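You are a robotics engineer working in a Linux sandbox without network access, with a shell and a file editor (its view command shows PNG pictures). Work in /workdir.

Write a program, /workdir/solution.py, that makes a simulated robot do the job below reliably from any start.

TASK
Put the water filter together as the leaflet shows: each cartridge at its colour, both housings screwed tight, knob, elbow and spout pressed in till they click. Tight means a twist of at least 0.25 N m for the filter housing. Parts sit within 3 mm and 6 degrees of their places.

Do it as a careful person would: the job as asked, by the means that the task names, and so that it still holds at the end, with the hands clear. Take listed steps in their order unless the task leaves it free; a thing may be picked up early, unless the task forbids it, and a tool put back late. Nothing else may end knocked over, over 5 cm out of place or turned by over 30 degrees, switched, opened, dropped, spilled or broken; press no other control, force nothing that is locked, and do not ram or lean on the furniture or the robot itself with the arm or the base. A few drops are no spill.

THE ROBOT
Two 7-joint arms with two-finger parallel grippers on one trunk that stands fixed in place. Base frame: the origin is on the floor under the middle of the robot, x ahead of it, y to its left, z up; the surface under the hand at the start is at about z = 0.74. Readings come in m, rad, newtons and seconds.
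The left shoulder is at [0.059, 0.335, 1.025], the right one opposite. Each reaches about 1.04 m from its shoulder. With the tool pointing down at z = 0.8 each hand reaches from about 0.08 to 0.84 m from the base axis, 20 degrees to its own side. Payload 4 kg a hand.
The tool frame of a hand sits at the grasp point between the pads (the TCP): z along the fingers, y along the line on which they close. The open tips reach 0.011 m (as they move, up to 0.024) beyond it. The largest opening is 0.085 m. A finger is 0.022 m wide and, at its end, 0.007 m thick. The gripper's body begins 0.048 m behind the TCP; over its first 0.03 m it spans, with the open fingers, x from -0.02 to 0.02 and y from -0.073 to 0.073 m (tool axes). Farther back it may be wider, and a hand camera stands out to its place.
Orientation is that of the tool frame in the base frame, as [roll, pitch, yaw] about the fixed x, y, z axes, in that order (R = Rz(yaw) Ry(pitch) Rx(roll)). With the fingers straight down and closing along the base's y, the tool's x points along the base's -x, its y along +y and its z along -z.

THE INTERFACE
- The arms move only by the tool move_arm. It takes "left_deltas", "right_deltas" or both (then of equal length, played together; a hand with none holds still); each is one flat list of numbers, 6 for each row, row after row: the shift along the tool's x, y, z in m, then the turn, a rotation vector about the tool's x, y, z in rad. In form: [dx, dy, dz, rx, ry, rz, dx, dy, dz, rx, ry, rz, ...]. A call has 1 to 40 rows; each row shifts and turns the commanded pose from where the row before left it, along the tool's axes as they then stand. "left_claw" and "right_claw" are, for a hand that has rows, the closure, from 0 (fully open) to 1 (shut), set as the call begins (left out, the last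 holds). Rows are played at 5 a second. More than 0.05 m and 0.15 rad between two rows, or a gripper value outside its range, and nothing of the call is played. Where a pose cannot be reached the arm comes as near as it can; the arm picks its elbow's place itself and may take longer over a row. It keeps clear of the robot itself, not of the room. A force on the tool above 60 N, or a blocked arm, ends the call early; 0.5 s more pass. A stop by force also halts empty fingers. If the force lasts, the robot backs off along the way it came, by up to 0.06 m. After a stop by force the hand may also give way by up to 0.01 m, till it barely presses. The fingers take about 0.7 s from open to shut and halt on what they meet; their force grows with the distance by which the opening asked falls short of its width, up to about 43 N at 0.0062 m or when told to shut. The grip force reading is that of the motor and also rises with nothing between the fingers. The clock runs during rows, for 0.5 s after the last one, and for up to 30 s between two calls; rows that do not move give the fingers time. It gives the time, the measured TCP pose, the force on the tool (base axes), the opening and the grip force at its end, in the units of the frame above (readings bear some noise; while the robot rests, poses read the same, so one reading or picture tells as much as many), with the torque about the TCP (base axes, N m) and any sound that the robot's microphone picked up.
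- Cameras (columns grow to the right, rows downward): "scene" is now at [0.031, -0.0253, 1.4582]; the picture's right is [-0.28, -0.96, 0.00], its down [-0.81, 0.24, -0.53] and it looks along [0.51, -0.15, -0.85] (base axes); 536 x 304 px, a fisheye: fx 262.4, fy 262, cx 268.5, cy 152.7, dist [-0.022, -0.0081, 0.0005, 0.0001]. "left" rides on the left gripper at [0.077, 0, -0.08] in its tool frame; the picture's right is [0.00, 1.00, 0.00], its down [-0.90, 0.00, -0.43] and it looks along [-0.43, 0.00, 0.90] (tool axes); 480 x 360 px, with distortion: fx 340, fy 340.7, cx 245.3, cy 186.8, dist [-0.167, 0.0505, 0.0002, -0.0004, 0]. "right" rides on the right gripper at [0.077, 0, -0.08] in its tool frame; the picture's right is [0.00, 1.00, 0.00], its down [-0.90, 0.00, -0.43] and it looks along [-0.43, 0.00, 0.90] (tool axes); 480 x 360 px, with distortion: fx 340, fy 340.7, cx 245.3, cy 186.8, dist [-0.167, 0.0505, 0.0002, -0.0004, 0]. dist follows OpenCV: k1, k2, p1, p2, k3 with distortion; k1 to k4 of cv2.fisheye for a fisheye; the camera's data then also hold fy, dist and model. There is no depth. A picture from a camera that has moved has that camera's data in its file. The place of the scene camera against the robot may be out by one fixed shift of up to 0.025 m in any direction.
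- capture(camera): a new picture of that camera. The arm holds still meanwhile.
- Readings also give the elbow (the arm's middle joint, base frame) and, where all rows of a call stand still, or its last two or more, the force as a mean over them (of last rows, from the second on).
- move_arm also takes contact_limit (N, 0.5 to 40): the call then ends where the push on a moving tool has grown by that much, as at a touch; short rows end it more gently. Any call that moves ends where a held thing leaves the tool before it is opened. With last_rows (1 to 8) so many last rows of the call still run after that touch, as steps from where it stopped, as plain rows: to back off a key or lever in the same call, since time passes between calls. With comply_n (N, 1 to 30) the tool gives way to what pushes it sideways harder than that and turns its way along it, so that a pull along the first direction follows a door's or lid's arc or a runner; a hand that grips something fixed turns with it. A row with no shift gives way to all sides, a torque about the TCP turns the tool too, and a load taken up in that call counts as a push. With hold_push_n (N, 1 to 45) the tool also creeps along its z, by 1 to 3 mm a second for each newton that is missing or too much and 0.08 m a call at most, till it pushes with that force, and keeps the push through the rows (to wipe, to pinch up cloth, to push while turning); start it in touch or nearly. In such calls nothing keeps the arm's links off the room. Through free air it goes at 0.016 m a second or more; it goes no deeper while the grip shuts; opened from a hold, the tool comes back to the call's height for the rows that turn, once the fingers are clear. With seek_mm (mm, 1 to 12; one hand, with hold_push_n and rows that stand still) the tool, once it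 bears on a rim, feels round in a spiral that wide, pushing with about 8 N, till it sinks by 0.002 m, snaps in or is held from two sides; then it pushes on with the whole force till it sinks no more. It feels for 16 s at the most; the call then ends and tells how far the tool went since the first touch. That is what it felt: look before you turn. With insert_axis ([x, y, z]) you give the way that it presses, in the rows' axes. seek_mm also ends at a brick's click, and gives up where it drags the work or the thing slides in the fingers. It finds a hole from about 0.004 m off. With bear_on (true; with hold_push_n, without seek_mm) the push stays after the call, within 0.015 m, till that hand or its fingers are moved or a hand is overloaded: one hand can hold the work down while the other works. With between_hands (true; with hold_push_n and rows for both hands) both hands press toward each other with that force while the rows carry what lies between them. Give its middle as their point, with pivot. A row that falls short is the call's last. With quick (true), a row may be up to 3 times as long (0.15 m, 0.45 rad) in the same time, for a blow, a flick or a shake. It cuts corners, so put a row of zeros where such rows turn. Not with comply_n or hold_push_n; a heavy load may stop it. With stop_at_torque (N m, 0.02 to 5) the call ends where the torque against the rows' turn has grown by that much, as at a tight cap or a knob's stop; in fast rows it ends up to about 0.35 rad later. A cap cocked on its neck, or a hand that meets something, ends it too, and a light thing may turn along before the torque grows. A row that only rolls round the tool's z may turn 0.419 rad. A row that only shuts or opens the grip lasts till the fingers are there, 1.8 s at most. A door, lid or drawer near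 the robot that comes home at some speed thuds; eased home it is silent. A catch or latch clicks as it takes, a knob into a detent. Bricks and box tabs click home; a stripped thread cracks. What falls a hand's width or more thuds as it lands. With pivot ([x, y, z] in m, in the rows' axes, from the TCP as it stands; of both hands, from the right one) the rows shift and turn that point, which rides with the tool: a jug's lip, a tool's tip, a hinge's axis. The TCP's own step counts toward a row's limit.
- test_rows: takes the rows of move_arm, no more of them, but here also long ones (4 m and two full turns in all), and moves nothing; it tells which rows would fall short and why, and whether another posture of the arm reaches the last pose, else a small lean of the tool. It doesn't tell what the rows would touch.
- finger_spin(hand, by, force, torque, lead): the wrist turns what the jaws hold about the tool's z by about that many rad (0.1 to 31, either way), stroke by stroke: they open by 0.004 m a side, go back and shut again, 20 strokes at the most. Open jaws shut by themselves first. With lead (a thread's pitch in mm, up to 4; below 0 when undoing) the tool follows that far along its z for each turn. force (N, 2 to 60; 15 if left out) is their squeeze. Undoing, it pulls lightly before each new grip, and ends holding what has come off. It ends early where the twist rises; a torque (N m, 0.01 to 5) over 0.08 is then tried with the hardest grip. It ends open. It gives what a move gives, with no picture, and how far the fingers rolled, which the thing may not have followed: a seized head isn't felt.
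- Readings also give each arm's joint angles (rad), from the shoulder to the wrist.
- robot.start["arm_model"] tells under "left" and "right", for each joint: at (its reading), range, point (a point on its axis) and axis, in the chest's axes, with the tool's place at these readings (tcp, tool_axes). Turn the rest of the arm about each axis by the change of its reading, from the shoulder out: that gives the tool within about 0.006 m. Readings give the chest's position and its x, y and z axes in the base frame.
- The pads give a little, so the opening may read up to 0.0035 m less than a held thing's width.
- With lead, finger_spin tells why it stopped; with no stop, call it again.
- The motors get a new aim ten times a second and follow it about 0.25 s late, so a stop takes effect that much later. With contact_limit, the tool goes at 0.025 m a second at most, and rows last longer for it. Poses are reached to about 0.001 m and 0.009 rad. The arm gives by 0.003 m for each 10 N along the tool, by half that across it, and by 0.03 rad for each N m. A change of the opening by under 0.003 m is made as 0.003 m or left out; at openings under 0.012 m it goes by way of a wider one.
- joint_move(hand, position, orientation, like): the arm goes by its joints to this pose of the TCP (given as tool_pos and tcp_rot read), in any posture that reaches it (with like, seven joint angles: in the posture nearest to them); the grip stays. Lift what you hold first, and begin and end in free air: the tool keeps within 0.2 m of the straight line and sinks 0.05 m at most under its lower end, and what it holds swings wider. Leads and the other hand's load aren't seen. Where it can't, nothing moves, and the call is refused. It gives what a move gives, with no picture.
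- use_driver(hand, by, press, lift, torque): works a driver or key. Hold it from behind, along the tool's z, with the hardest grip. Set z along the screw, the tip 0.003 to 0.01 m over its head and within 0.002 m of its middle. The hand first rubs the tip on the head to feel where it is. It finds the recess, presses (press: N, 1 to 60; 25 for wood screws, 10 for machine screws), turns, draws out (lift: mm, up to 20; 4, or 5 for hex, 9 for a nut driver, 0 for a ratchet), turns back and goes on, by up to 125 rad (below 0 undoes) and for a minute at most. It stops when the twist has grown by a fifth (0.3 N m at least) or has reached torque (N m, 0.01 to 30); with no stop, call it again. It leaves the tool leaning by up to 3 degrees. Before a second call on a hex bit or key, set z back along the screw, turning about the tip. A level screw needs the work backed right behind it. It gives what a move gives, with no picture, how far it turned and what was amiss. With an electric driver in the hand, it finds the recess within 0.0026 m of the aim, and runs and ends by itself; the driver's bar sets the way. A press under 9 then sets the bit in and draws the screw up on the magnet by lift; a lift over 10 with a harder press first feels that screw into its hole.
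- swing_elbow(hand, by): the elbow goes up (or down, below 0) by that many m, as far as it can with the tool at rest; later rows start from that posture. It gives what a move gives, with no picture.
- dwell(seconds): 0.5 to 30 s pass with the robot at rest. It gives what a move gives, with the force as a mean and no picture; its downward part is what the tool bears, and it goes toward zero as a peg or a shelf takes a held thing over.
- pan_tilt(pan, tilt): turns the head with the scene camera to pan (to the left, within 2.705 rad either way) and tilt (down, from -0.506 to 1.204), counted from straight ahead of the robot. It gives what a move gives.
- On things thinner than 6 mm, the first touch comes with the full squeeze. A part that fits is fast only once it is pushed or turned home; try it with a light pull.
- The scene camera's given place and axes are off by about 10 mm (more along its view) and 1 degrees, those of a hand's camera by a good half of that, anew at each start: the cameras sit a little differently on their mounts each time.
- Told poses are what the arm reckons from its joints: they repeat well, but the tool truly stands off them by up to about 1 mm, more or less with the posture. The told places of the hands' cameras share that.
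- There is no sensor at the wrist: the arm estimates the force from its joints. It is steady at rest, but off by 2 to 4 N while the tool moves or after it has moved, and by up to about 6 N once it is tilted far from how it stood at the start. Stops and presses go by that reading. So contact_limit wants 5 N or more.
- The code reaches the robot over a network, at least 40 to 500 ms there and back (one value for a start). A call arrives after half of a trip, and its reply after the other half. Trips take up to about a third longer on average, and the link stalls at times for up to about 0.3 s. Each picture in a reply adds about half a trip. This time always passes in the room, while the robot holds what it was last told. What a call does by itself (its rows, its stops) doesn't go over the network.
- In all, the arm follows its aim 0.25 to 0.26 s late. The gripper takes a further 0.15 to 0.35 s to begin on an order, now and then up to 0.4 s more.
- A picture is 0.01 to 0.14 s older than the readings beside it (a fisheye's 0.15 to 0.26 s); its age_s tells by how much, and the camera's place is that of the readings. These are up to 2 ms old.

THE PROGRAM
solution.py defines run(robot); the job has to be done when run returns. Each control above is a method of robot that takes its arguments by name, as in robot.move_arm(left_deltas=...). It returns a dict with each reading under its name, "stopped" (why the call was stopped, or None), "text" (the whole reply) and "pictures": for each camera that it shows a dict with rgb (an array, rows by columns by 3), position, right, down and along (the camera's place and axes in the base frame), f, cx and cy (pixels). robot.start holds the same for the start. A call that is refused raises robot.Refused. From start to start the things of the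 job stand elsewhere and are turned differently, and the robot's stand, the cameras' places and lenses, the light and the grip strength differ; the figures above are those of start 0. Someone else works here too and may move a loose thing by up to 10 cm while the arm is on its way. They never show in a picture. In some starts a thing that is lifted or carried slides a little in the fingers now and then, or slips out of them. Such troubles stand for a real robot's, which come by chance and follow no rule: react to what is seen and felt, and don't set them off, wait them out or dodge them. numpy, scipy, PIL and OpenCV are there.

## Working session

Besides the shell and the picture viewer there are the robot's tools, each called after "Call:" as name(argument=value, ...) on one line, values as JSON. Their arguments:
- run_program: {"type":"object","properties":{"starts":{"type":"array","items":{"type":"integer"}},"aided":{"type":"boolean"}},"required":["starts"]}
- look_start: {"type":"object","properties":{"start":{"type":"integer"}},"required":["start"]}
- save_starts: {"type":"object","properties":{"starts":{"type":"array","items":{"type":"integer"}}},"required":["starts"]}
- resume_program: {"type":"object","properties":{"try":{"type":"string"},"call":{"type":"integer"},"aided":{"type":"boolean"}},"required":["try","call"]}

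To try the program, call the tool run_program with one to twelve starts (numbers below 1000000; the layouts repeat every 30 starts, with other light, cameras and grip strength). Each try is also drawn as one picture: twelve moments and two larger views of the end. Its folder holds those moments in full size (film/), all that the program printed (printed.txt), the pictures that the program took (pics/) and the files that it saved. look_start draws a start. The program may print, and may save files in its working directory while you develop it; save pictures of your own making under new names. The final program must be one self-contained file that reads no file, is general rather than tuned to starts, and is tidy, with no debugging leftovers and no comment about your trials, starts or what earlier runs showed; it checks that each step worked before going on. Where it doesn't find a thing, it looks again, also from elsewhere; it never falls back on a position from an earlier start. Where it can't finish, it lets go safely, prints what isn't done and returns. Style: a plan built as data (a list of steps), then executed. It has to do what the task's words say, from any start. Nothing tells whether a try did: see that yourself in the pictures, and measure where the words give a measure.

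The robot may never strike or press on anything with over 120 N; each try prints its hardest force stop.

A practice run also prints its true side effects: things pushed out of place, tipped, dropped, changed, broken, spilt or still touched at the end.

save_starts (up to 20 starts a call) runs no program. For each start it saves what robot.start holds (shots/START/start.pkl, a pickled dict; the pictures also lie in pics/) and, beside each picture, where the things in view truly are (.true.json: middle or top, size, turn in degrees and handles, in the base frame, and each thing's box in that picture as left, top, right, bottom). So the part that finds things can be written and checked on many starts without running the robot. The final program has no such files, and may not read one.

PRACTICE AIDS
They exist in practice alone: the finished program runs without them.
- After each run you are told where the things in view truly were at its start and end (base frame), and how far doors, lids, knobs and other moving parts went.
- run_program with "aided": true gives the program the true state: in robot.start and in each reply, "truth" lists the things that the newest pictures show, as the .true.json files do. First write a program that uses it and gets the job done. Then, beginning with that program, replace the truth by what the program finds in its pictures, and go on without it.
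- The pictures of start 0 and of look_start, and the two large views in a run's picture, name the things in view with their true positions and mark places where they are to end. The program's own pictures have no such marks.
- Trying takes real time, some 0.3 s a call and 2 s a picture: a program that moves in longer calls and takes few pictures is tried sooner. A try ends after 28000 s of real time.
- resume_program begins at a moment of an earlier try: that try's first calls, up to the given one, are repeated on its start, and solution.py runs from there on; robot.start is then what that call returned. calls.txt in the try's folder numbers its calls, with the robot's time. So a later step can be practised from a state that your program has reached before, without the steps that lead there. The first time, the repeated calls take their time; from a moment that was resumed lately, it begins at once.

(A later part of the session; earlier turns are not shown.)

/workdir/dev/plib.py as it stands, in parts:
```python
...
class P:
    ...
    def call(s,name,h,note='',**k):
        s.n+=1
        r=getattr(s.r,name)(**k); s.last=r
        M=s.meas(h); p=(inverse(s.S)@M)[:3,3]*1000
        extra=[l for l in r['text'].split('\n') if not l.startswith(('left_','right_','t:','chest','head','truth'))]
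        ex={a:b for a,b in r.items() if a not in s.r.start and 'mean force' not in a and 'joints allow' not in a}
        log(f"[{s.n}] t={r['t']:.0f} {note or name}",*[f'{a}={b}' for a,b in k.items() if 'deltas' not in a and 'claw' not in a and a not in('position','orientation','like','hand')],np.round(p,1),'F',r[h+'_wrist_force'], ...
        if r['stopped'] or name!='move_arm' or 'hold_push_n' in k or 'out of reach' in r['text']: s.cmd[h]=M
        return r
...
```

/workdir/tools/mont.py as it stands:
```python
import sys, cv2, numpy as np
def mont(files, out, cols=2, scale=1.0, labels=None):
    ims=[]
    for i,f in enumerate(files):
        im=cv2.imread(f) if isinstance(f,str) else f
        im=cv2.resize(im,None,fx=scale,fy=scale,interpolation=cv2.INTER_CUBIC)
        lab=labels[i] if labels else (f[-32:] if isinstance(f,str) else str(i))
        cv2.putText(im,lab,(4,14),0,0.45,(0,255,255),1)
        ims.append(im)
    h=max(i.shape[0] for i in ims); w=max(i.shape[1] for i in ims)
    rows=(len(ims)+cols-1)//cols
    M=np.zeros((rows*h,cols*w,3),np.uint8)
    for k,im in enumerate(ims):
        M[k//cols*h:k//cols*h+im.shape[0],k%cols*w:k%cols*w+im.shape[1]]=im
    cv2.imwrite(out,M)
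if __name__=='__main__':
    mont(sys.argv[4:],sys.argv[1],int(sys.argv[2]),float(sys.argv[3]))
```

```bash
cd /workdir; f(){ sed -E "s/\{'stopped in row.*//; s/, 'stopped in row.*//; s/insert_axis=\[[^]]*\]//; s/ +/ /g; s/ Mz -?[0-9.]+//; s/stopped in row [0-9]+ \((left|right) hand\)://; s/move_arm //" | cut -c1-200; }; sed -n '/DISC/,/\[66\]/p' runs/009_start3/log.txt | f; for s in 33 63 93 123 153; do echo "=== $s"; sed -n '1,/CART/p' runs/009_start$s/log.txt | grep "RING\|truth" | awk '{$1="";printf "%s;",$0} END{print ""}' | sed 's/truth sealing ring//g; s/yaw [0-9.-]* //g; s/ \+/ /g';  done; for s in 33 63 123 153; do echo "=== $s"; sed -n '/CART/,/KNOB/p' runs/009_start$s/log.txt | grep -v "trim\|\] t=[0-9]* move_arm \[\|grip\|joint_move" | f | head -32; done
```

```text
DISC 0
[55] t=81 [-204.4 105.5 169.9] F [-1.4, 1.2, -0.7] w 59.9 g 0.0 
[56] t=83 [-204.8 98.2 25.6] F [5.3, 0.2, 12.9] w 62.5 g 7.8 
[57] t=84 trim [-204.7 110.8 30. ] F [3.2, -0.4, 3.3] w 60.8 g 2.5 
[58] t=85 trim [-203.3 109.3 34.1] F [-1.2, 0.7, -3.0] w 59.9 g 0.1 
[59] t=87 grip [-203.3 109.6 34.6] F [-2.2, 0.4, 3.0] w 41.6 g 53.3 
[60] t=89 [-203. 108.8 184.5] F [-1.4, -0.2, -1.0] w 41.6 g 53.2 
[61] t=92 [ 37.6 13.7 166.9] F [-10.5, -15.6, 4.5] w 41.6 g 53.2 
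[62] t=93 [ 38.8 11.8 165.1] F [-9.0, -13.8, 15.0] w 41.6 g 53.1 
[63] t=94 trim [ 41.3 12.4 165.7] F [-7.8, -16.7, 0.6] w 41.6 g 53.5 
[64] t=95 trim [ 55.1 11.8 179.5] F [-2.0, -0.2, -1.6] w 41.6 g 53.1 
[65] truth centring ring [ 54. 12. 162.] yaw -25.0 tilt 16
[66] t=96 contact_limit=8 [ 53.1 12. 174.3] F [-2.6, -1.7, -0.1] w 41.6 g 53.0  touch 
=== 33
 0 0 1; [-171. -110. 130.] tilt 0; [44. 12. 71.] tilt 0; [44. 13. 60.] tilt 0; [45. 11. 46.] tilt 0; [45. 12. 46.] tilt 0; 0 0 -1; [-255. -110. 131.] tilt 0; [-44. 11. 72.] tilt 0; [-44. 11. 60.] tilt 0; [-45. 12. 46.] tilt 0; [-45. 12. 46.] tilt 0;
=== 63
 0 2 0; [-170. -109. 131.] tilt 0; [47. 11. 72.] tilt 0; [47. 11. 60.] tilt 0; [46. 12. 53.] tilt 16; [46. 12. 53.] tilt 16; 0 0 -2; [-255. -109. 131.] tilt 0; [-45. 11. 73.] tilt 0; [-45. 11. 61.] tilt 0; [-45. 12. 56.] tilt 8; [-44. 21. 53.] tilt 17;
=== 93
 15 0 0; [-169. -110. 131.] tilt 1; [45. 11. 67.] tilt 16; [46. 12. 68.] tilt 16; [45. 12. 53.] tilt 16; [45. 12. 53.] tilt 16; 15 1.5 0; [-255. -109. 131.] tilt 0; [-43. 11. 67.] tilt 15; [-44. 14. 67.] tilt 14; [-45. 12. 53.] tilt 16; [-45. 12. 53.] tilt 16;
=== 123
 15 0 -1.5; [-170. -109. 131.] tilt 0; [45. 10. 68.] tilt 15; [45. 11. 68.] tilt 15; [44. 12. 46.] tilt 0; [44. 12. 46.] tilt 0; 15 0 1.5; [-255. -109. 131.] tilt 1; [-45. 13. 67.] tilt 14; [-45. 15. 66.] tilt 14; [-45. 15. 55.] tilt 21; [-45. 14. 55.] tilt 20;
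=== 153
 25 0 0; [-169. -110. 130.] tilt 0; [ 41. -10. 122.] tilt 14; [ 41. -7. 115.] tilt 14; [44. 5. 56.] tilt 23; [44. 5. 56.] tilt 23; 25 1.5 -1.5; [-255. -109. 131.] tilt 0; [-43. 10. 68.] tilt 23; [-43. 11. 68.] tilt 23; [-41. 14. 55.] tilt 22; [-41. 14. 56.] tilt 22;
=== 33
CART 1
[49] truth pleated cartridge [ 45. 12. 126.] yaw 2.0 tilt 0
[50] t=60 contact_limit=8 [ 45.2 11.6 130.4] F [-1.5, 1.0, 2.9] w 34.0 g 51.6  touch 
[51] truth pleated cartridge [ 44. 12. 104.] yaw 2.0 tilt 0
[52] t=63 push hold_push_n=30 [ 45.7 11.1 130.2] F [-8.2, -3.1, 30.6] w 34.0 g 51.9 
[53] truth pleated cartridge [ 45. 11. 104.] yaw 2.0 tilt 0
[53] truth filter base [ 0. 0. 44.] yaw 90.0 tilt 0
[56] truth pleated cartridge [ 45. 11. 104.] yaw 2.0 tilt 0
[56] truth filter base [ 0. 0. 44.] yaw 90.0 tilt 0
DISC 1
[67] truth centring ring [ 57. 11. 158.] yaw -24.0 tilt 6
[68] t=84 contact_limit=8 [ 55.1 11.4 168.4] F [-2.4, -1.0, 1.0] w 41.6 g 51.5  touch 
[69] truth centring ring [ 55. 12. 150.] yaw -24.0 tilt 6
[70] t=86 push hold_push_n=20 [ 55.6 10.7 164.4] F [-4.2, -1.1, 17.8] w 41.6 g 51.5 
[73] truth pleated cartridge [ 56. 11. 104.] yaw -2.0 tilt 0
[73] truth centring ring [ 56. 11. 146.] yaw -24.0 tilt 7
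HOUSING 1
[80] truth filter housing [175. 65. 68.] yaw 90.0 tilt 0
[85] truth filter housing [ 45. 13. 211.] yaw 90.0 tilt 0
[86] t=110 contact_limit=8 [ 47. 12.1 244.3] F [-2.7, 1.5, 1.7] w 47.7 g 49.5  touch 
[87] truth centring ring [ 55. 11. 146.] yaw -24.0 tilt 1
[87] truth filter housing [ 46. 12. 206.] yaw 90.0 tilt 0
[88] t=127 push hold_push_n=10 seek_mm=6 [ 45.3 6.2 243.9] F [-4.4, 3.3, 7.7] w 47.7 g 49.8 {'the left tool went since the first touch': [0.006, -0.0015, -0.0003]}
[89] t=128 contact_limit=8 [ 45.2 5. 243.5] F [-2.5, 1.0, 2.2] w 47.7 g 49.9  touch 
[90] t=130 push hold_push_n=8 [ 45. 4. 243.] F [-3.1, -0.2, 7.3] w 47.7 g 49.9 
[91] truth filter housing [ 44. 4. 205.] yaw 90.0 tilt 0
[91] truth filter base [10. 2. 44.] yaw 87.0 tilt 0
[94] truth filter base [10. 2. 44.] yaw 87.0 tilt 0
KNOB 1
=== 63
CART 1.5
[48] truth pleated cartridge [ 46. 12. 125.] yaw 2.0 tilt 1
[49] t=64 contact_limit=8 [ 46.1 12.3 148.5] F [-0.8, -0.1, 1.7] w 34.0 g 50.9  touch 
[50] truth pleated cartridge [ 46. 12. 122.] yaw 2.0 tilt 1
[51] t=70 push hold_push_n=12 seek_mm=6 [ 47.4 16.4 130.5] F [-0.7, 0.1, 0.4] w 34.0 g 50.8  it sank and bears again, or is held from two sides {'the right tool went since the first touch': [-0.0043, 
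[52] t=72 push hold_push_n=30 [ 47.1 15.9 130.1] F [-9.7, -5.2, 29.6] w 34.0 g 51.2 
[53] truth pleated cartridge [ 47. 16. 104.] yaw 3.0 tilt 0
[53] truth filter base [ 1. 7. 44.] yaw 87.0 tilt 0
[56] truth pleated cartridge [ 47. 16. 104.] yaw 3.0 tilt 0
[56] truth filter base [ 1. 7. 44.] yaw 87.0 tilt 0
DISC 1.5
[67] truth centring ring [ 58. 15. 162.] yaw -22.0 tilt 20
[68] t=95 contact_limit=8 [ 57.6 14.3 177.3] F [-0.6, 0.3, 1.3] w 41.6 g 50.5  touch 
[69] truth centring ring [ 57. 15. 160.] yaw -22.0 tilt 19
[70] t=112 push hold_push_n=10 seek_mm=6 [ 60.9 9.3 175.6] F [-2.2, -0.8, 8.6] w 41.6 g 50.1 {'the right tool went since the first touch': [0.0046, 0.0036, -0.0015]}
[71] t=114 push hold_push_n=20 [ 61.8 8.5 169.1] F [-2.3, 0.5, 17.9] w 41.6 g 50.4 
[74] truth pleated cartridge [ 47. 16. 104.] yaw 1.0 tilt 0
[74] truth centring ring [86. -8. 51.] yaw -51.0 tilt 171
HOUSING 1.5
[81] truth filter housing [175. 65. 68.] yaw 90.0 tilt 0
[86] truth filter housing [ 47. 13. 209.] yaw 90.0 tilt 0
[87] t=145 contact_limit=8 [ 45.8 12.5 153. ] F [-2.2, 0.0, -0.5] w 47.7 g 48.6  touch 
[88] truth centring ring [87. -9. 51.] yaw -52.0 tilt 170
[88] truth filter housing [ 46. 13. 114.] yaw 90.0 tilt 0
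[89] t=147 push hold_push_n=8 [ 46.5 16.2 150.1] F [-10.1, 4.5, 7.7] w 47.7 g 49.2 
[90] truth filter housing [ 47. 16. 110.] yaw 90.0 tilt 0
[90] truth filter base [ 1. 7. 44.] yaw 87.0 tilt 0
[91] t=209 finger_spin by=12 force=20 torque=0.5 lead=4 [ 47.1 15.6 147.5] F [-1.0, 0.8, 0.3] w 70.9 g 0.1 {'fingers rolled': 12.008, 'strokes': 6}
[92] truth filter housing [ 47. 16. 106.] yaw 122.0 tilt 0
[92] truth filter base [ 1. 7. 44.] yaw 87.0 tilt 0
[93] t=254 finger_spin by=12 force=20 torque=0.5 lead=4 [ 47.1 15.8 146.1] F [0.6, -0.1, 0.3] w 71.6 g 0.2 the twist at the wrist rose to the torque asked for {'fingers rolled': 6.702, 'strokes': 5}
[94] truth filter housing [ 47. 16. 104.] yaw 80.0 tilt 0
=== 123
CART 3
[52] truth pleated cartridge [ 47. 12. 127.] yaw 2.0 tilt 1
[53] t=76 contact_limit=8 [ 47.1 11.4 129.8] F [-0.7, 0.4, 1.1] w 34.0 g 58.2  touch 
[54] truth pleated cartridge [ 46. 12. 104.] yaw 2.0 tilt 0
[55] t=79 push hold_push_n=30 [ 47.1 10.8 129.5] F [-6.9, -4.9, 29.8] w 34.0 g 58.2 
[56] truth pleated cartridge [ 46. 11. 104.] yaw 2.0 tilt 0
[56] truth filter base [ 0. 0. 44.] yaw 90.0 tilt 0
[59] truth pleated cartridge [ 46. 11. 104.] yaw 2.0 tilt 0
[59] truth filter base [ 0. 0. 44.] yaw 90.0 tilt 0
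DISC 3
[70] truth centring ring [ 56. 12. 157.] yaw -24.0 tilt 7
[71] t=104 contact_limit=8 [ 54.2 11.3 167.5] F [0.7, 0.2, 2.1] w 41.6 g 57.2  touch 
[72] truth centring ring [ 55. 12. 149.] yaw -24.0 tilt 7
[73] t=107 push hold_push_n=20 [ 55.6 10.5 162.2] F [-1.6, -0.4, 19.8] w 41.6 g 58.1 
[76] truth pleated cartridge [ 56. 11. 104.] yaw 3.0 tilt 0
[76] truth centring ring [ 56. 11. 144.] yaw -25.0 tilt 0
HOUSING 3
[83] truth filter housing [175. 65. 68.] yaw 90.0 tilt 0
[88] truth filter housing [ 49. 13. 211.] yaw 90.0 tilt 0
[89] t=140 contact_limit=8 [ 48.4 12.3 242.4] F [0.9, 0.0, 2.4] w 47.6 g 56.3  touch 
[90] truth centring ring [ 56. 11. 144.] yaw -25.0 tilt 0
[90] truth filter housing [ 49. 13. 204.] yaw 90.0 tilt 0
[91] t=158 push hold_push_n=10 seek_mm=6 [ 49.6 6.1 242.1] F [-1.9, 0.6, 7.1] w 47.6 g 56.6 {'the left tool went since the first touch': [0.0063, 0.0013, -0.0001]}
[92] t=159 contact_limit=8 [ 50.3 5.5 242.2] F [-2.1, 0.5, 2.0] w 47.6 g 56.4  touch 
[93] t=162 push hold_push_n=8 [ 49.4 4.9 242.2] F [-1.6, 0.8, 7.3] w 47.6 g 56.7 
[94] truth filter housing [ 50. 5. 204.] yaw 90.0 tilt 0
[94] truth filter base [10. 2. 44.] yaw 87.0 tilt 0
[97] truth filter housing [ 25. -12. 182.] yaw 98.0 tilt 37
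[97] truth filter base [10. 2. 44.] yaw 87.0 tilt 0
KNOB 3
=== 153
CART 4
[51] truth pleated cartridge [ 49. 11. 126.] yaw 2.0 tilt 0
[52] t=75 contact_limit=8 [ 48.8 11.4 148.1] F [-0.8, 1.0, 3.6] w 34.0 g 48.1  touch {'hardest press of base, trunk or arm so far': '65 N', 'stops so far': 2
[53] truth pleated cartridge [ 49. 11. 122.] yaw 2.0 tilt 0
[54] t=80 push hold_push_n=12 seek_mm=6 [ 46.1 11.5 130.2] F [0.0, 0.3, 0.9] w 34.0 g 48.0  it sank and bears again, or is held from two sides {'the right tool went since the first touch': [-0.0004, -
[55] t=83 push hold_push_n=30 [ 46. 11.2 130. ] F [-9.3, -5.7, 30.4] w 34.0 g 47.8 {'hardest press of base, trunk or arm so far': '65 N', 'stops so far': 2}
[56] truth pleated cartridge [ 46. 11. 104.] yaw 2.0 tilt 0
[56] truth filter base [ 0. 0. 44.] yaw 90.0 tilt 0
[59] truth pleated cartridge [ 46. 11. 104.] yaw 2.0 tilt 0
[59] truth filter base [ 0. 0. 44.] yaw 90.0 tilt 0
DISC 4
[70] truth centring ring [ 57. 13. 159.] yaw -24.0 tilt 6
[71] t=104 contact_limit=8 [ 55.6 11.9 168.3] F [0.5, 2.3, 1.5] w 41.6 g 47.6  touch {'hardest press of base, trunk or arm so far': '65 N', 'stops so far': 2
[72] truth centring ring [ 55. 12. 150.] yaw -24.0 tilt 6
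[73] t=107 push hold_push_n=20 [ 57.5 11.7 162.2] F [-1.5, 2.0, 18.1] w 41.6 g 47.4 {'hardest press of base, trunk or arm so far': '65 N', 'stops so far': 2}
[76] truth pleated cartridge [ 57. 11. 104.] yaw -1.0 tilt 0
[76] truth centring ring [ 57. 11. 144.] yaw -24.0 tilt 1
HOUSING 4
[83] truth filter housing [175. 65. 68.] yaw 90.0 tilt 0
[88] truth filter housing [ 50. 12. 210.] yaw 90.0 tilt 0
[89] t=132 contact_limit=8 [ 49.6 12. 242.7] F [-1.5, 0.5, 0.6] w 47.6 g 45.2  touch {'hardest press of base, trunk or arm so far': '65 N', 'stops so far': 2
[90] truth centring ring [ 57. 11. 144.] yaw -24.0 tilt 0
[90] truth filter housing [ 51. 12. 204.] yaw 90.0 tilt 0
[91] t=149 push hold_push_n=10 seek_mm=6 [ 47.5 5. 242.5] F [0.0, -1.5, 7.4] w 47.6 g 45.3 {'the left tool went since the first touch': [0.0068, -0.0018, -0.0003], 'hardest press of base, trunk or arm
[92] t=151 contact_limit=8 [ 47.6 4.2 242.7] F [0.8, -1.2, 1.4] w 47.6 g 46.0  touch {'hardest press of base, trunk or arm so far': '65 N', 'stops so far': 2
[93] t=153 push hold_push_n=8 [ 47.5 5.3 242.6] F [-0.6, -0.8, 6.9] w 47.6 g 45.1 {'hardest press of base, trunk or arm so far': '65 N', 'stops so far': 2}
[94] truth filter housing [ 49. 6. 204.] yaw 90.0 tilt 1
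[94] truth filter base [12. 1. 44.] yaw 87.0 tilt 0
[97] truth filter base [12. 1. 44.] yaw 87.0 tilt 0
KNOB 4
```

```bash
cd /workdir; f(){ sed -E "s/\{'stopped in row.*//; s/, 'stopped in row.*//; s/insert_axis=\[[^]]*\]//; s/ +/ /g; s/ Mz -?[0-9.]+//; s/stopped in row [0-9]+ \((left|right) hand\)://; s/move_arm //" | cut -c1-170; }; for s in 93 63; do echo "=== $s"; sed -n '/KNOB/,$p' runs/009_start$s/log.txt | grep -v "trim\|joint_move" | f | head -42; done; A=(runs/009_start3/pics/*_left.png); B=(runs/009_start3/pics/*_right.png); python3 tools/mont.py v/a.png 4 0.9 ${B[@]:2:1} ${B[@]:5:1} ${B[@]:11:1} ${B[@]:15:1} ${A[@]:2:1} ${A[@]:6:1} ${A[@]:9:1} ${A[@]: -6:5}
```

```text
=== 93
KNOB 2
[99] t=270 [229.8 -59.8 201. ] F [-0.7, -0.3, 0.8] w 45.2 g 0.2 
[100] t=273 [ 281.3 -124.5 90.5] F [0.1, -0.6, -1.1] w 45.2 g 0.1 
[101] t=274 [ 281.3 -124.5 44.8] F [0.1, -0.3, 0.4] w 45.2 g 0.1 
[104] t=279 grip [ 280.6 -124.1 44.8] F [1.2, -0.3, 1.0] w 25.2 g 52.8 
[105] t=280 [ 279.8 -123.9 94.5] F [-0.1, 0.2, -1.4] w 25.2 g 52.7 
[106] truth valve knob [ 281. -124. 71.] yaw -154.0 tilt 0
[107] t=283 [ 199.4 -110.6 130.3] F [0.3, 0.5, -0.4] w 25.2 g 53.2 
[108] t=286 [105.1 -28.5 134.9] F [0.8, 0.4, -0.7] w 25.2 g 52.7 
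[109] t=287 [107.5 -28.7 102.3] F [-0.1, 0.3, 0.4] w 25.2 g 52.7 
[112] truth valve knob [108. -28. 79.] yaw -64.0 tilt 1
[113] t=293 contact_limit=8 [106.9 -28.9 95.3] F [-0.1, -0.6, 1.5] w 25.2 g 53.1  touch 
[114] truth valve knob [108. -29. 72.] yaw -64.0 tilt 1
[115] t=299 push hold_push_n=15 seek_mm=6 [104. -27.2 83.9] F [0.7, -0.3, 2.2] w 25.2 g 53.0  it sank and bears again, or is held from two sides {'the left tool went sinc
[116] t=301 push hold_push_n=25 [103.9 -28. 83.1] F [-9.2, 4.8, 26.2] w 25.2 g 52.8 
[117] t=304 push hold_push_n=35 [104. -29.6 79.8] F [-11.1, 5.8, 33.8] w 24.7 g 52.7 {'heard': 'snap'}
[118] t=306 push hold_push_n=45 [104. -31.5 73.4] F [-13.3, 8.7, 43.8] w 24.7 g 53.4 
[119] truth valve knob [105. -29. 60.] yaw -72.0 tilt 0
[120] t=310 grip [103.9 -31.7 72.9] F [-0.2, 0.6, 1.3] w 40.3 g 0.0 
[121] t=312 [103.5 -30.4 170.4] F [0.1, -0.4, -0.9] w 40.3 g 0.0 
[122] truth valve knob [105. -29. 60.] yaw -72.0 tilt 0
SPOUT 2
[123] t=316 [192.3 -34.1 168.1] F [0.8, -1.7, 0.3] w 30.4 g 0.0 
[124] t=317 [192.9 -32.9 97.4] F [-0.3, 0.1, -0.2] w 30.4 g 0.1 
[127] t=323 grip [193.4 -35.3 130.4] F [0.0, -1.2, 0.9] w 8.1 g 52.8 
[128] truth swan neck spout [212. -36. 76.] yaw 88.0 tilt 6
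[129] t=325 [193.3 -36.3 189.8] F [1.2, -0.7, -0.7] w 8.1 g 52.7 
[130] truth swan neck spout [212. -36. 136.] yaw 88.0 tilt 6
[131] t=327 [107.1 17.8 162.1] F [3.7, 5.2, 1.9] w 8.3 g 52.6 
[132] t=328 [107.1 17.6 162.1] F [2.0, 5.2, 15.8] w 8.3 g 52.4 
[135] truth swan neck spout [135. 16. 132.] yaw 83.0 tilt 9
[136] t=334 contact_limit=8 [106.4 19.9 162.2] F [0.4, -0.2, 2.3] w 8.1 g 53.0 
[137] truth swan neck spout [136. 17. 114.] yaw 83.0 tilt 9
[138] t=344 push hold_push_n=15 seek_mm=6 [110.5 23.3 145.6] F [-0.7, 0.0, 0.3] w 8.1 g 52.4  it sank and bears again, or is held from two sides {'the left tool went sinc
[139] t=347 push hold_push_n=25 [108.3 22. 145.3] F [-3.9, -0.5, 25.0] w 8.1 g 52.6 
[140] t=349 push hold_push_n=35 [106.2 21.5 144.6] F [-4.1, -0.7, 34.9] w 8.1 g 52.2 
[141] t=352 push hold_push_n=45 [104.6 22.4 128.4] F [-6.0, -4.0, 34.6] w 8.1 g 52.4 
[142] truth swan neck spout [136. 23. 100.] yaw 88.0 tilt 17
[143] t=355 grip [104.7 22.1 127.6] F [0.1, -1.1, -0.5] w 30.4 g 0.2 
[144] t=357 [110.7 23.7 183.4] F [0.7, 0.7, -1.3] w 30.4 g 0.0 
=== 63
KNOB 1.5
[98] t=259 [230.4 -59.4 199.3] F [0.2, -1.1, 1.2] w 45.2 g 0.0 
[99] t=261 [ 281.6 -124.8 90.1] F [-0.8, 0.6, -0.3] w 45.2 g 0.1 
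[100] t=262 [ 281. -124. 43.6] F [-0.4, 1.5, 0.0] w 45.2 g 0.0 
[102] t=266 grip [ 280.8 -123.9 44.3] F [0.2, 1.3, 0.8] w 25.3 g 50.9 
[103] t=267 [ 281.1 -123.4 94.4] F [-0.6, -0.1, -0.6] w 25.3 g 50.9 
[104] truth valve knob [ 281. -123. 72.] yaw -154.0 tilt 0
[105] t=268 [ 200.2 -109.5 129. ] F [-1.5, 0.1, 0.7] w 25.3 g 50.6 
[106] t=271 [104.8 -28.3 135. ] F [-1.1, 2.1, 1.0] w 25.3 g 51.1 
[107] t=273 [106.7 -27.9 101.9] F [-0.2, 0.3, 0.9] w 25.3 g 50.5 
[109] truth valve knob [106. -27. 80.] yaw -64.0 tilt 0
[110] t=276 contact_limit=8 [105.5 -28.4 90.2] F [-0.8, 0.3, 1.8] w 25.3 g 50.9  touch 
[111] truth valve knob [105. -28. 68.] yaw -64.0 tilt 0
[112] t=284 push hold_push_n=15 seek_mm=6 [105.2 -29.5 90. ] F [-0.5, 0.2, 1.6] w 25.3 g 50.8  it sank and bears again, or is held from two sides {'the left tool went sin
[113] t=286 push hold_push_n=25 [105.1 -31.9 86.9] F [-5.1, 4.0, 22.9] w 25.3 g 50.7 
[114] t=289 push hold_push_n=35 [105. -33.1 85.2] F [-6.3, 5.1, 34.0] w 24.9 g 50.6 
[115] t=291 push hold_push_n=45 [104.5 -34. 81.9] F [-9.3, 6.0, 42.7] w 24.9 g 50.3 
[116] truth valve knob [104. -30. 66.] yaw -73.0 tilt 18
[117] t=294 grip [104.1 -34.2 82.6] F [-0.5, -0.8, 0.5] w 39.5 g 0.0 
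[118] t=296 [103. -31.8 177.4] F [-1.2, 2.4, -0.2] w 39.5 g 0.2 
[119] truth valve knob [105. -31. 67.] yaw -70.0 tilt 20
SPOUT 1.5
[120] t=299 [191.7 -32.8 166. ] F [-1.2, 1.2, 0.6] w 29.6 g 0.1 
[121] t=300 [192.9 -32.1 96. ] F [-1.3, 1.0, 0.6] w 29.6 g 0.1 
[124] t=305 grip [192.5 -35.6 130. ] F [1.0, -1.8, -0.7] w 8.0 g 50.6 
[125] truth swan neck spout [212. -35. 76.] yaw 90.0 tilt 6
[126] t=306 [192.5 -35.9 189.7] F [-0.4, 0.8, -0.9] w 8.0 g 51.1 
[127] truth swan neck spout [212. -35. 136.] yaw 90.0 tilt 6
[128] t=308 [106.3 18.4 161.7] F [4.0, 4.3, 4.5] w 8.4 g 50.4 
[129] t=309 [106.1 18.1 161.7] F [1.8, 3.7, 18.6] w 8.4 g 50.8 
[132] truth swan neck spout [136. 15. 133.] yaw 80.0 tilt 9
[133] t=313 contact_limit=8 [106. 20.1 161.7] F [-1.0, 1.2, 0.6] w 8.4 g 50.8 
[134] truth swan neck spout [137. 16. 114.] yaw 80.0 tilt 9
[135] t=323 push hold_push_n=15 seek_mm=6 [111.2 22.2 145. ] F [-1.2, -0.7, 0.9] w 8.0 g 50.7  it sank and bears again, or is held from two sides {'the left tool went sin
[136] t=325 push hold_push_n=25 [109.1 21.4 144.5] F [-3.6, -0.3, 25.1] w 8.0 g 50.2 
[137] t=328 push hold_push_n=35 [107. 20.9 144.2] F [-3.3, -1.5, 33.8] w 8.0 g 50.7 
[138] t=330 push hold_push_n=45 [104.1 20.5 143.3] F [-3.6, -4.4, 44.0] w 8.4 g 50.7 
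[139] truth swan neck spout [139. 25. 100.] yaw 96.0 tilt 16
[140] t=333 grip [104.1 19.8 143.5] F [-0.5, 0.1, 0.9] w 29.6 g 0.1 
[141] t=334 [110.8 22.3 189.2] F [-0.1, 0.9, -0.3] w 29.6 g 0.1 
```

View /workdir/v/a.png

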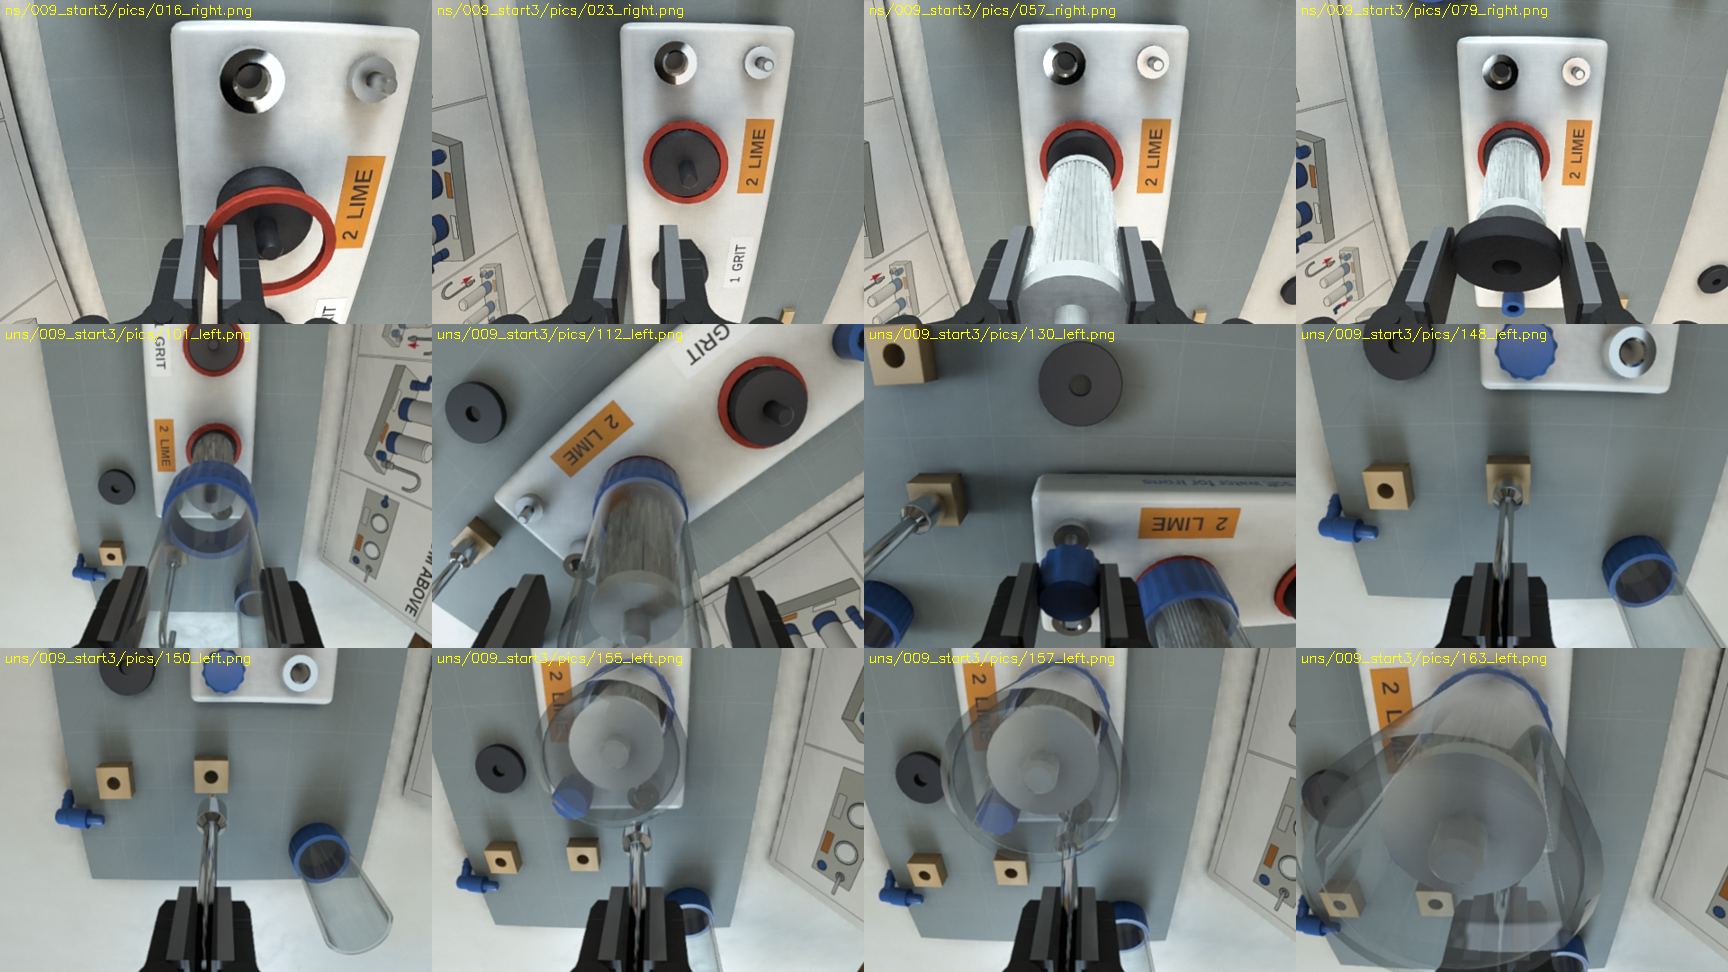

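```bash
cd /workdir; sed -n '/\[118\]/,/\[135\]/p' runs/009_start93/log.txt | cut -c1-260; grep -n "\[5[45]\]\|\[53\]\|\[52\]" runs/009_start3/log.txt | cut -c1-200;  grep -n "\[6[89]\]\|\[7[0-3]\]" runs/009_start3/log.txt | cut -c1-200; ls runs/009_start93; tail -5 runs/009_start93/printed.txt
```

```text
[118] t=306 push hold_push_n=45 [104.  -31.5  73.4] F [-13.3, 8.7, 43.8] Mz 0.1 w 24.7 g 53.4  
[119]    truth valve knob [105. -29.  60.] yaw -72.0 tilt 0
[120] t=310 grip [103.9 -31.7  72.9] F [-0.2, 0.6, 1.3] Mz 0.17 w 40.3 g 0.0  
[121] t=312 move_arm [103.5 -30.4 170.4] F [0.1, -0.4, -0.9] Mz 0.05 w 40.3 g 0.0  
[122]    truth valve knob [105. -29.  60.] yaw -72.0 tilt 0
SPOUT 2
[123] t=316 move_arm [192.3 -34.1 168.1] F [0.8, -1.7, 0.3] Mz 0.13 w 30.4 g 0.0  
[124] t=317 move_arm [192.9 -32.9  97.4] F [-0.3, 0.1, -0.2] Mz 0.07 w 30.4 g 0.1  
[125] t=319 trim [192.2 -35.4 130. ] F [-0.8, 0.0, 0.8] Mz 0.1 w 30.4 g 0.0  
[126] t=320 trim [193.8 -34.9 130.4] F [-0.6, -0.4, 0.9] Mz -0.04 w 30.4 g 0.1  
[127] t=323 grip [193.4 -35.3 130.4] F [0.0, -1.2, 0.9] Mz 0.0 w 8.1 g 52.8  
[128]    truth swan neck spout [212. -36.  76.] yaw 88.0 tilt 6
[129] t=325 move_arm [193.3 -36.3 189.8] F [1.2, -0.7, -0.7] Mz 0.06 w 8.1 g 52.7  
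[130]    truth swan neck spout [212. -36. 136.] yaw 88.0 tilt 6
[131] t=327 move_arm [107.1  17.8 162.1] F [3.7, 5.2, 1.9] Mz 0.11 w 8.3 g 52.6  
[132] t=328 move_arm [107.1  17.6 162.1] F [2.0, 5.2, 15.8] Mz 0.11 w 8.3 g 52.4  
[133] t=329 trim [104.8  23.7 166.3] F [-0.9, -0.5, -2.8] Mz -0.1 w 8.3 g 52.6  
[134] t=331 trim [106.3  19.1 180.7] F [0.0, -0.2, -2.1] Mz 0.09 w 8.3 g 52.5  
[135]    truth swan neck spout [135.  16. 132.] yaw 83.0 tilt 9
56:[52] t=77 grip [ 45.1  11.  129.9] F [-0.6, -0.4, 0.0] Mz -0.1 w 50.0 g 0.1  
57:[53] t=79 move_arm [ 45.   12.1 177.3] F [0.4, -1.0, -2.3] Mz -0.03 w 50.0 g 0.0  
58:[54]    truth pleated cartridge [ 45.  11. 104.] yaw 2.0 tilt 0
59:[54]    truth filter base [ 0.  0. 44.] yaw 90.0 tilt 0
61:[55] t=81 move_arm [-204.4  105.5  169.9] F [-1.4, 1.2, -0.7] Mz -0.04 w 59.9 g 0.0  
74:[68] t=114 push hold_push_n=10 seek_mm=6 [ 50.9   6.3 174.7] F [-1.3, 0.9, 5.8] Mz 0.08 w 41.6 g 53.6  {'the right tool went since the first touch': [0.0051, -0.0023, 0.0002]}
75:[69] t=116 push hold_push_n=20 [ 52.2   6.3 171.9] F [-3.7, -0.1, 19.2] Mz 0.01 w 41.6 g 53.1  
76:[70] t=118 grip [ 52.2   6.  171.7] F [-0.5, -0.1, -1.2] Mz -0.03 w 55.3 g 0.1  
77:[71] t=119 move_arm [ 50.3   6.7 175.8] F [0.2, -0.3, -1.6] Mz -0.1 w 55.3 g 0.0  
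78:[72]    truth pleated cartridge [ 46.  12. 104.] yaw -1.0 tilt 0
79:[73] t=122 move_arm [-262.1   18.1  246.1] F [-0.2, 0.2, -0.9] Mz -0.07 w 55.3 g 0.0  
calls.txt
film
film.png
log.txt
pics
printed.txt
solution.py
```

```bash
cd /workdir
ls runs/007_start0/pics/*.png | xargs -n1 basename | tr '\n' ' '; python3 tools/mont.py v/a.png 2 1.6 runs/007_start0/pics/034_right.png runs/007_start0/pics/049_right.png  runs/009_start3/film/$(ls runs/009_start3/film | sed -n 3p) runs/009_start3/film/$(ls runs/009_start3/film | sed -n 7p); ls runs/009_start3/film
```

```text
000_left.png 000_right.png 000_scene.png 012_right.png 015_right.png 017_right.png 021_right.png 024_right.png 026_right.png 034_right.png 035_left.png 049_right.png 050_left.png 051_scene.png 00_0s.png
01_21s.png
02_39s.png
03_51s.png
04_62s.png
05_81s.png
06_93s.png
07_130s.png
08_147s.png
09_254s.png
10_303s.png
11_337s.png
```

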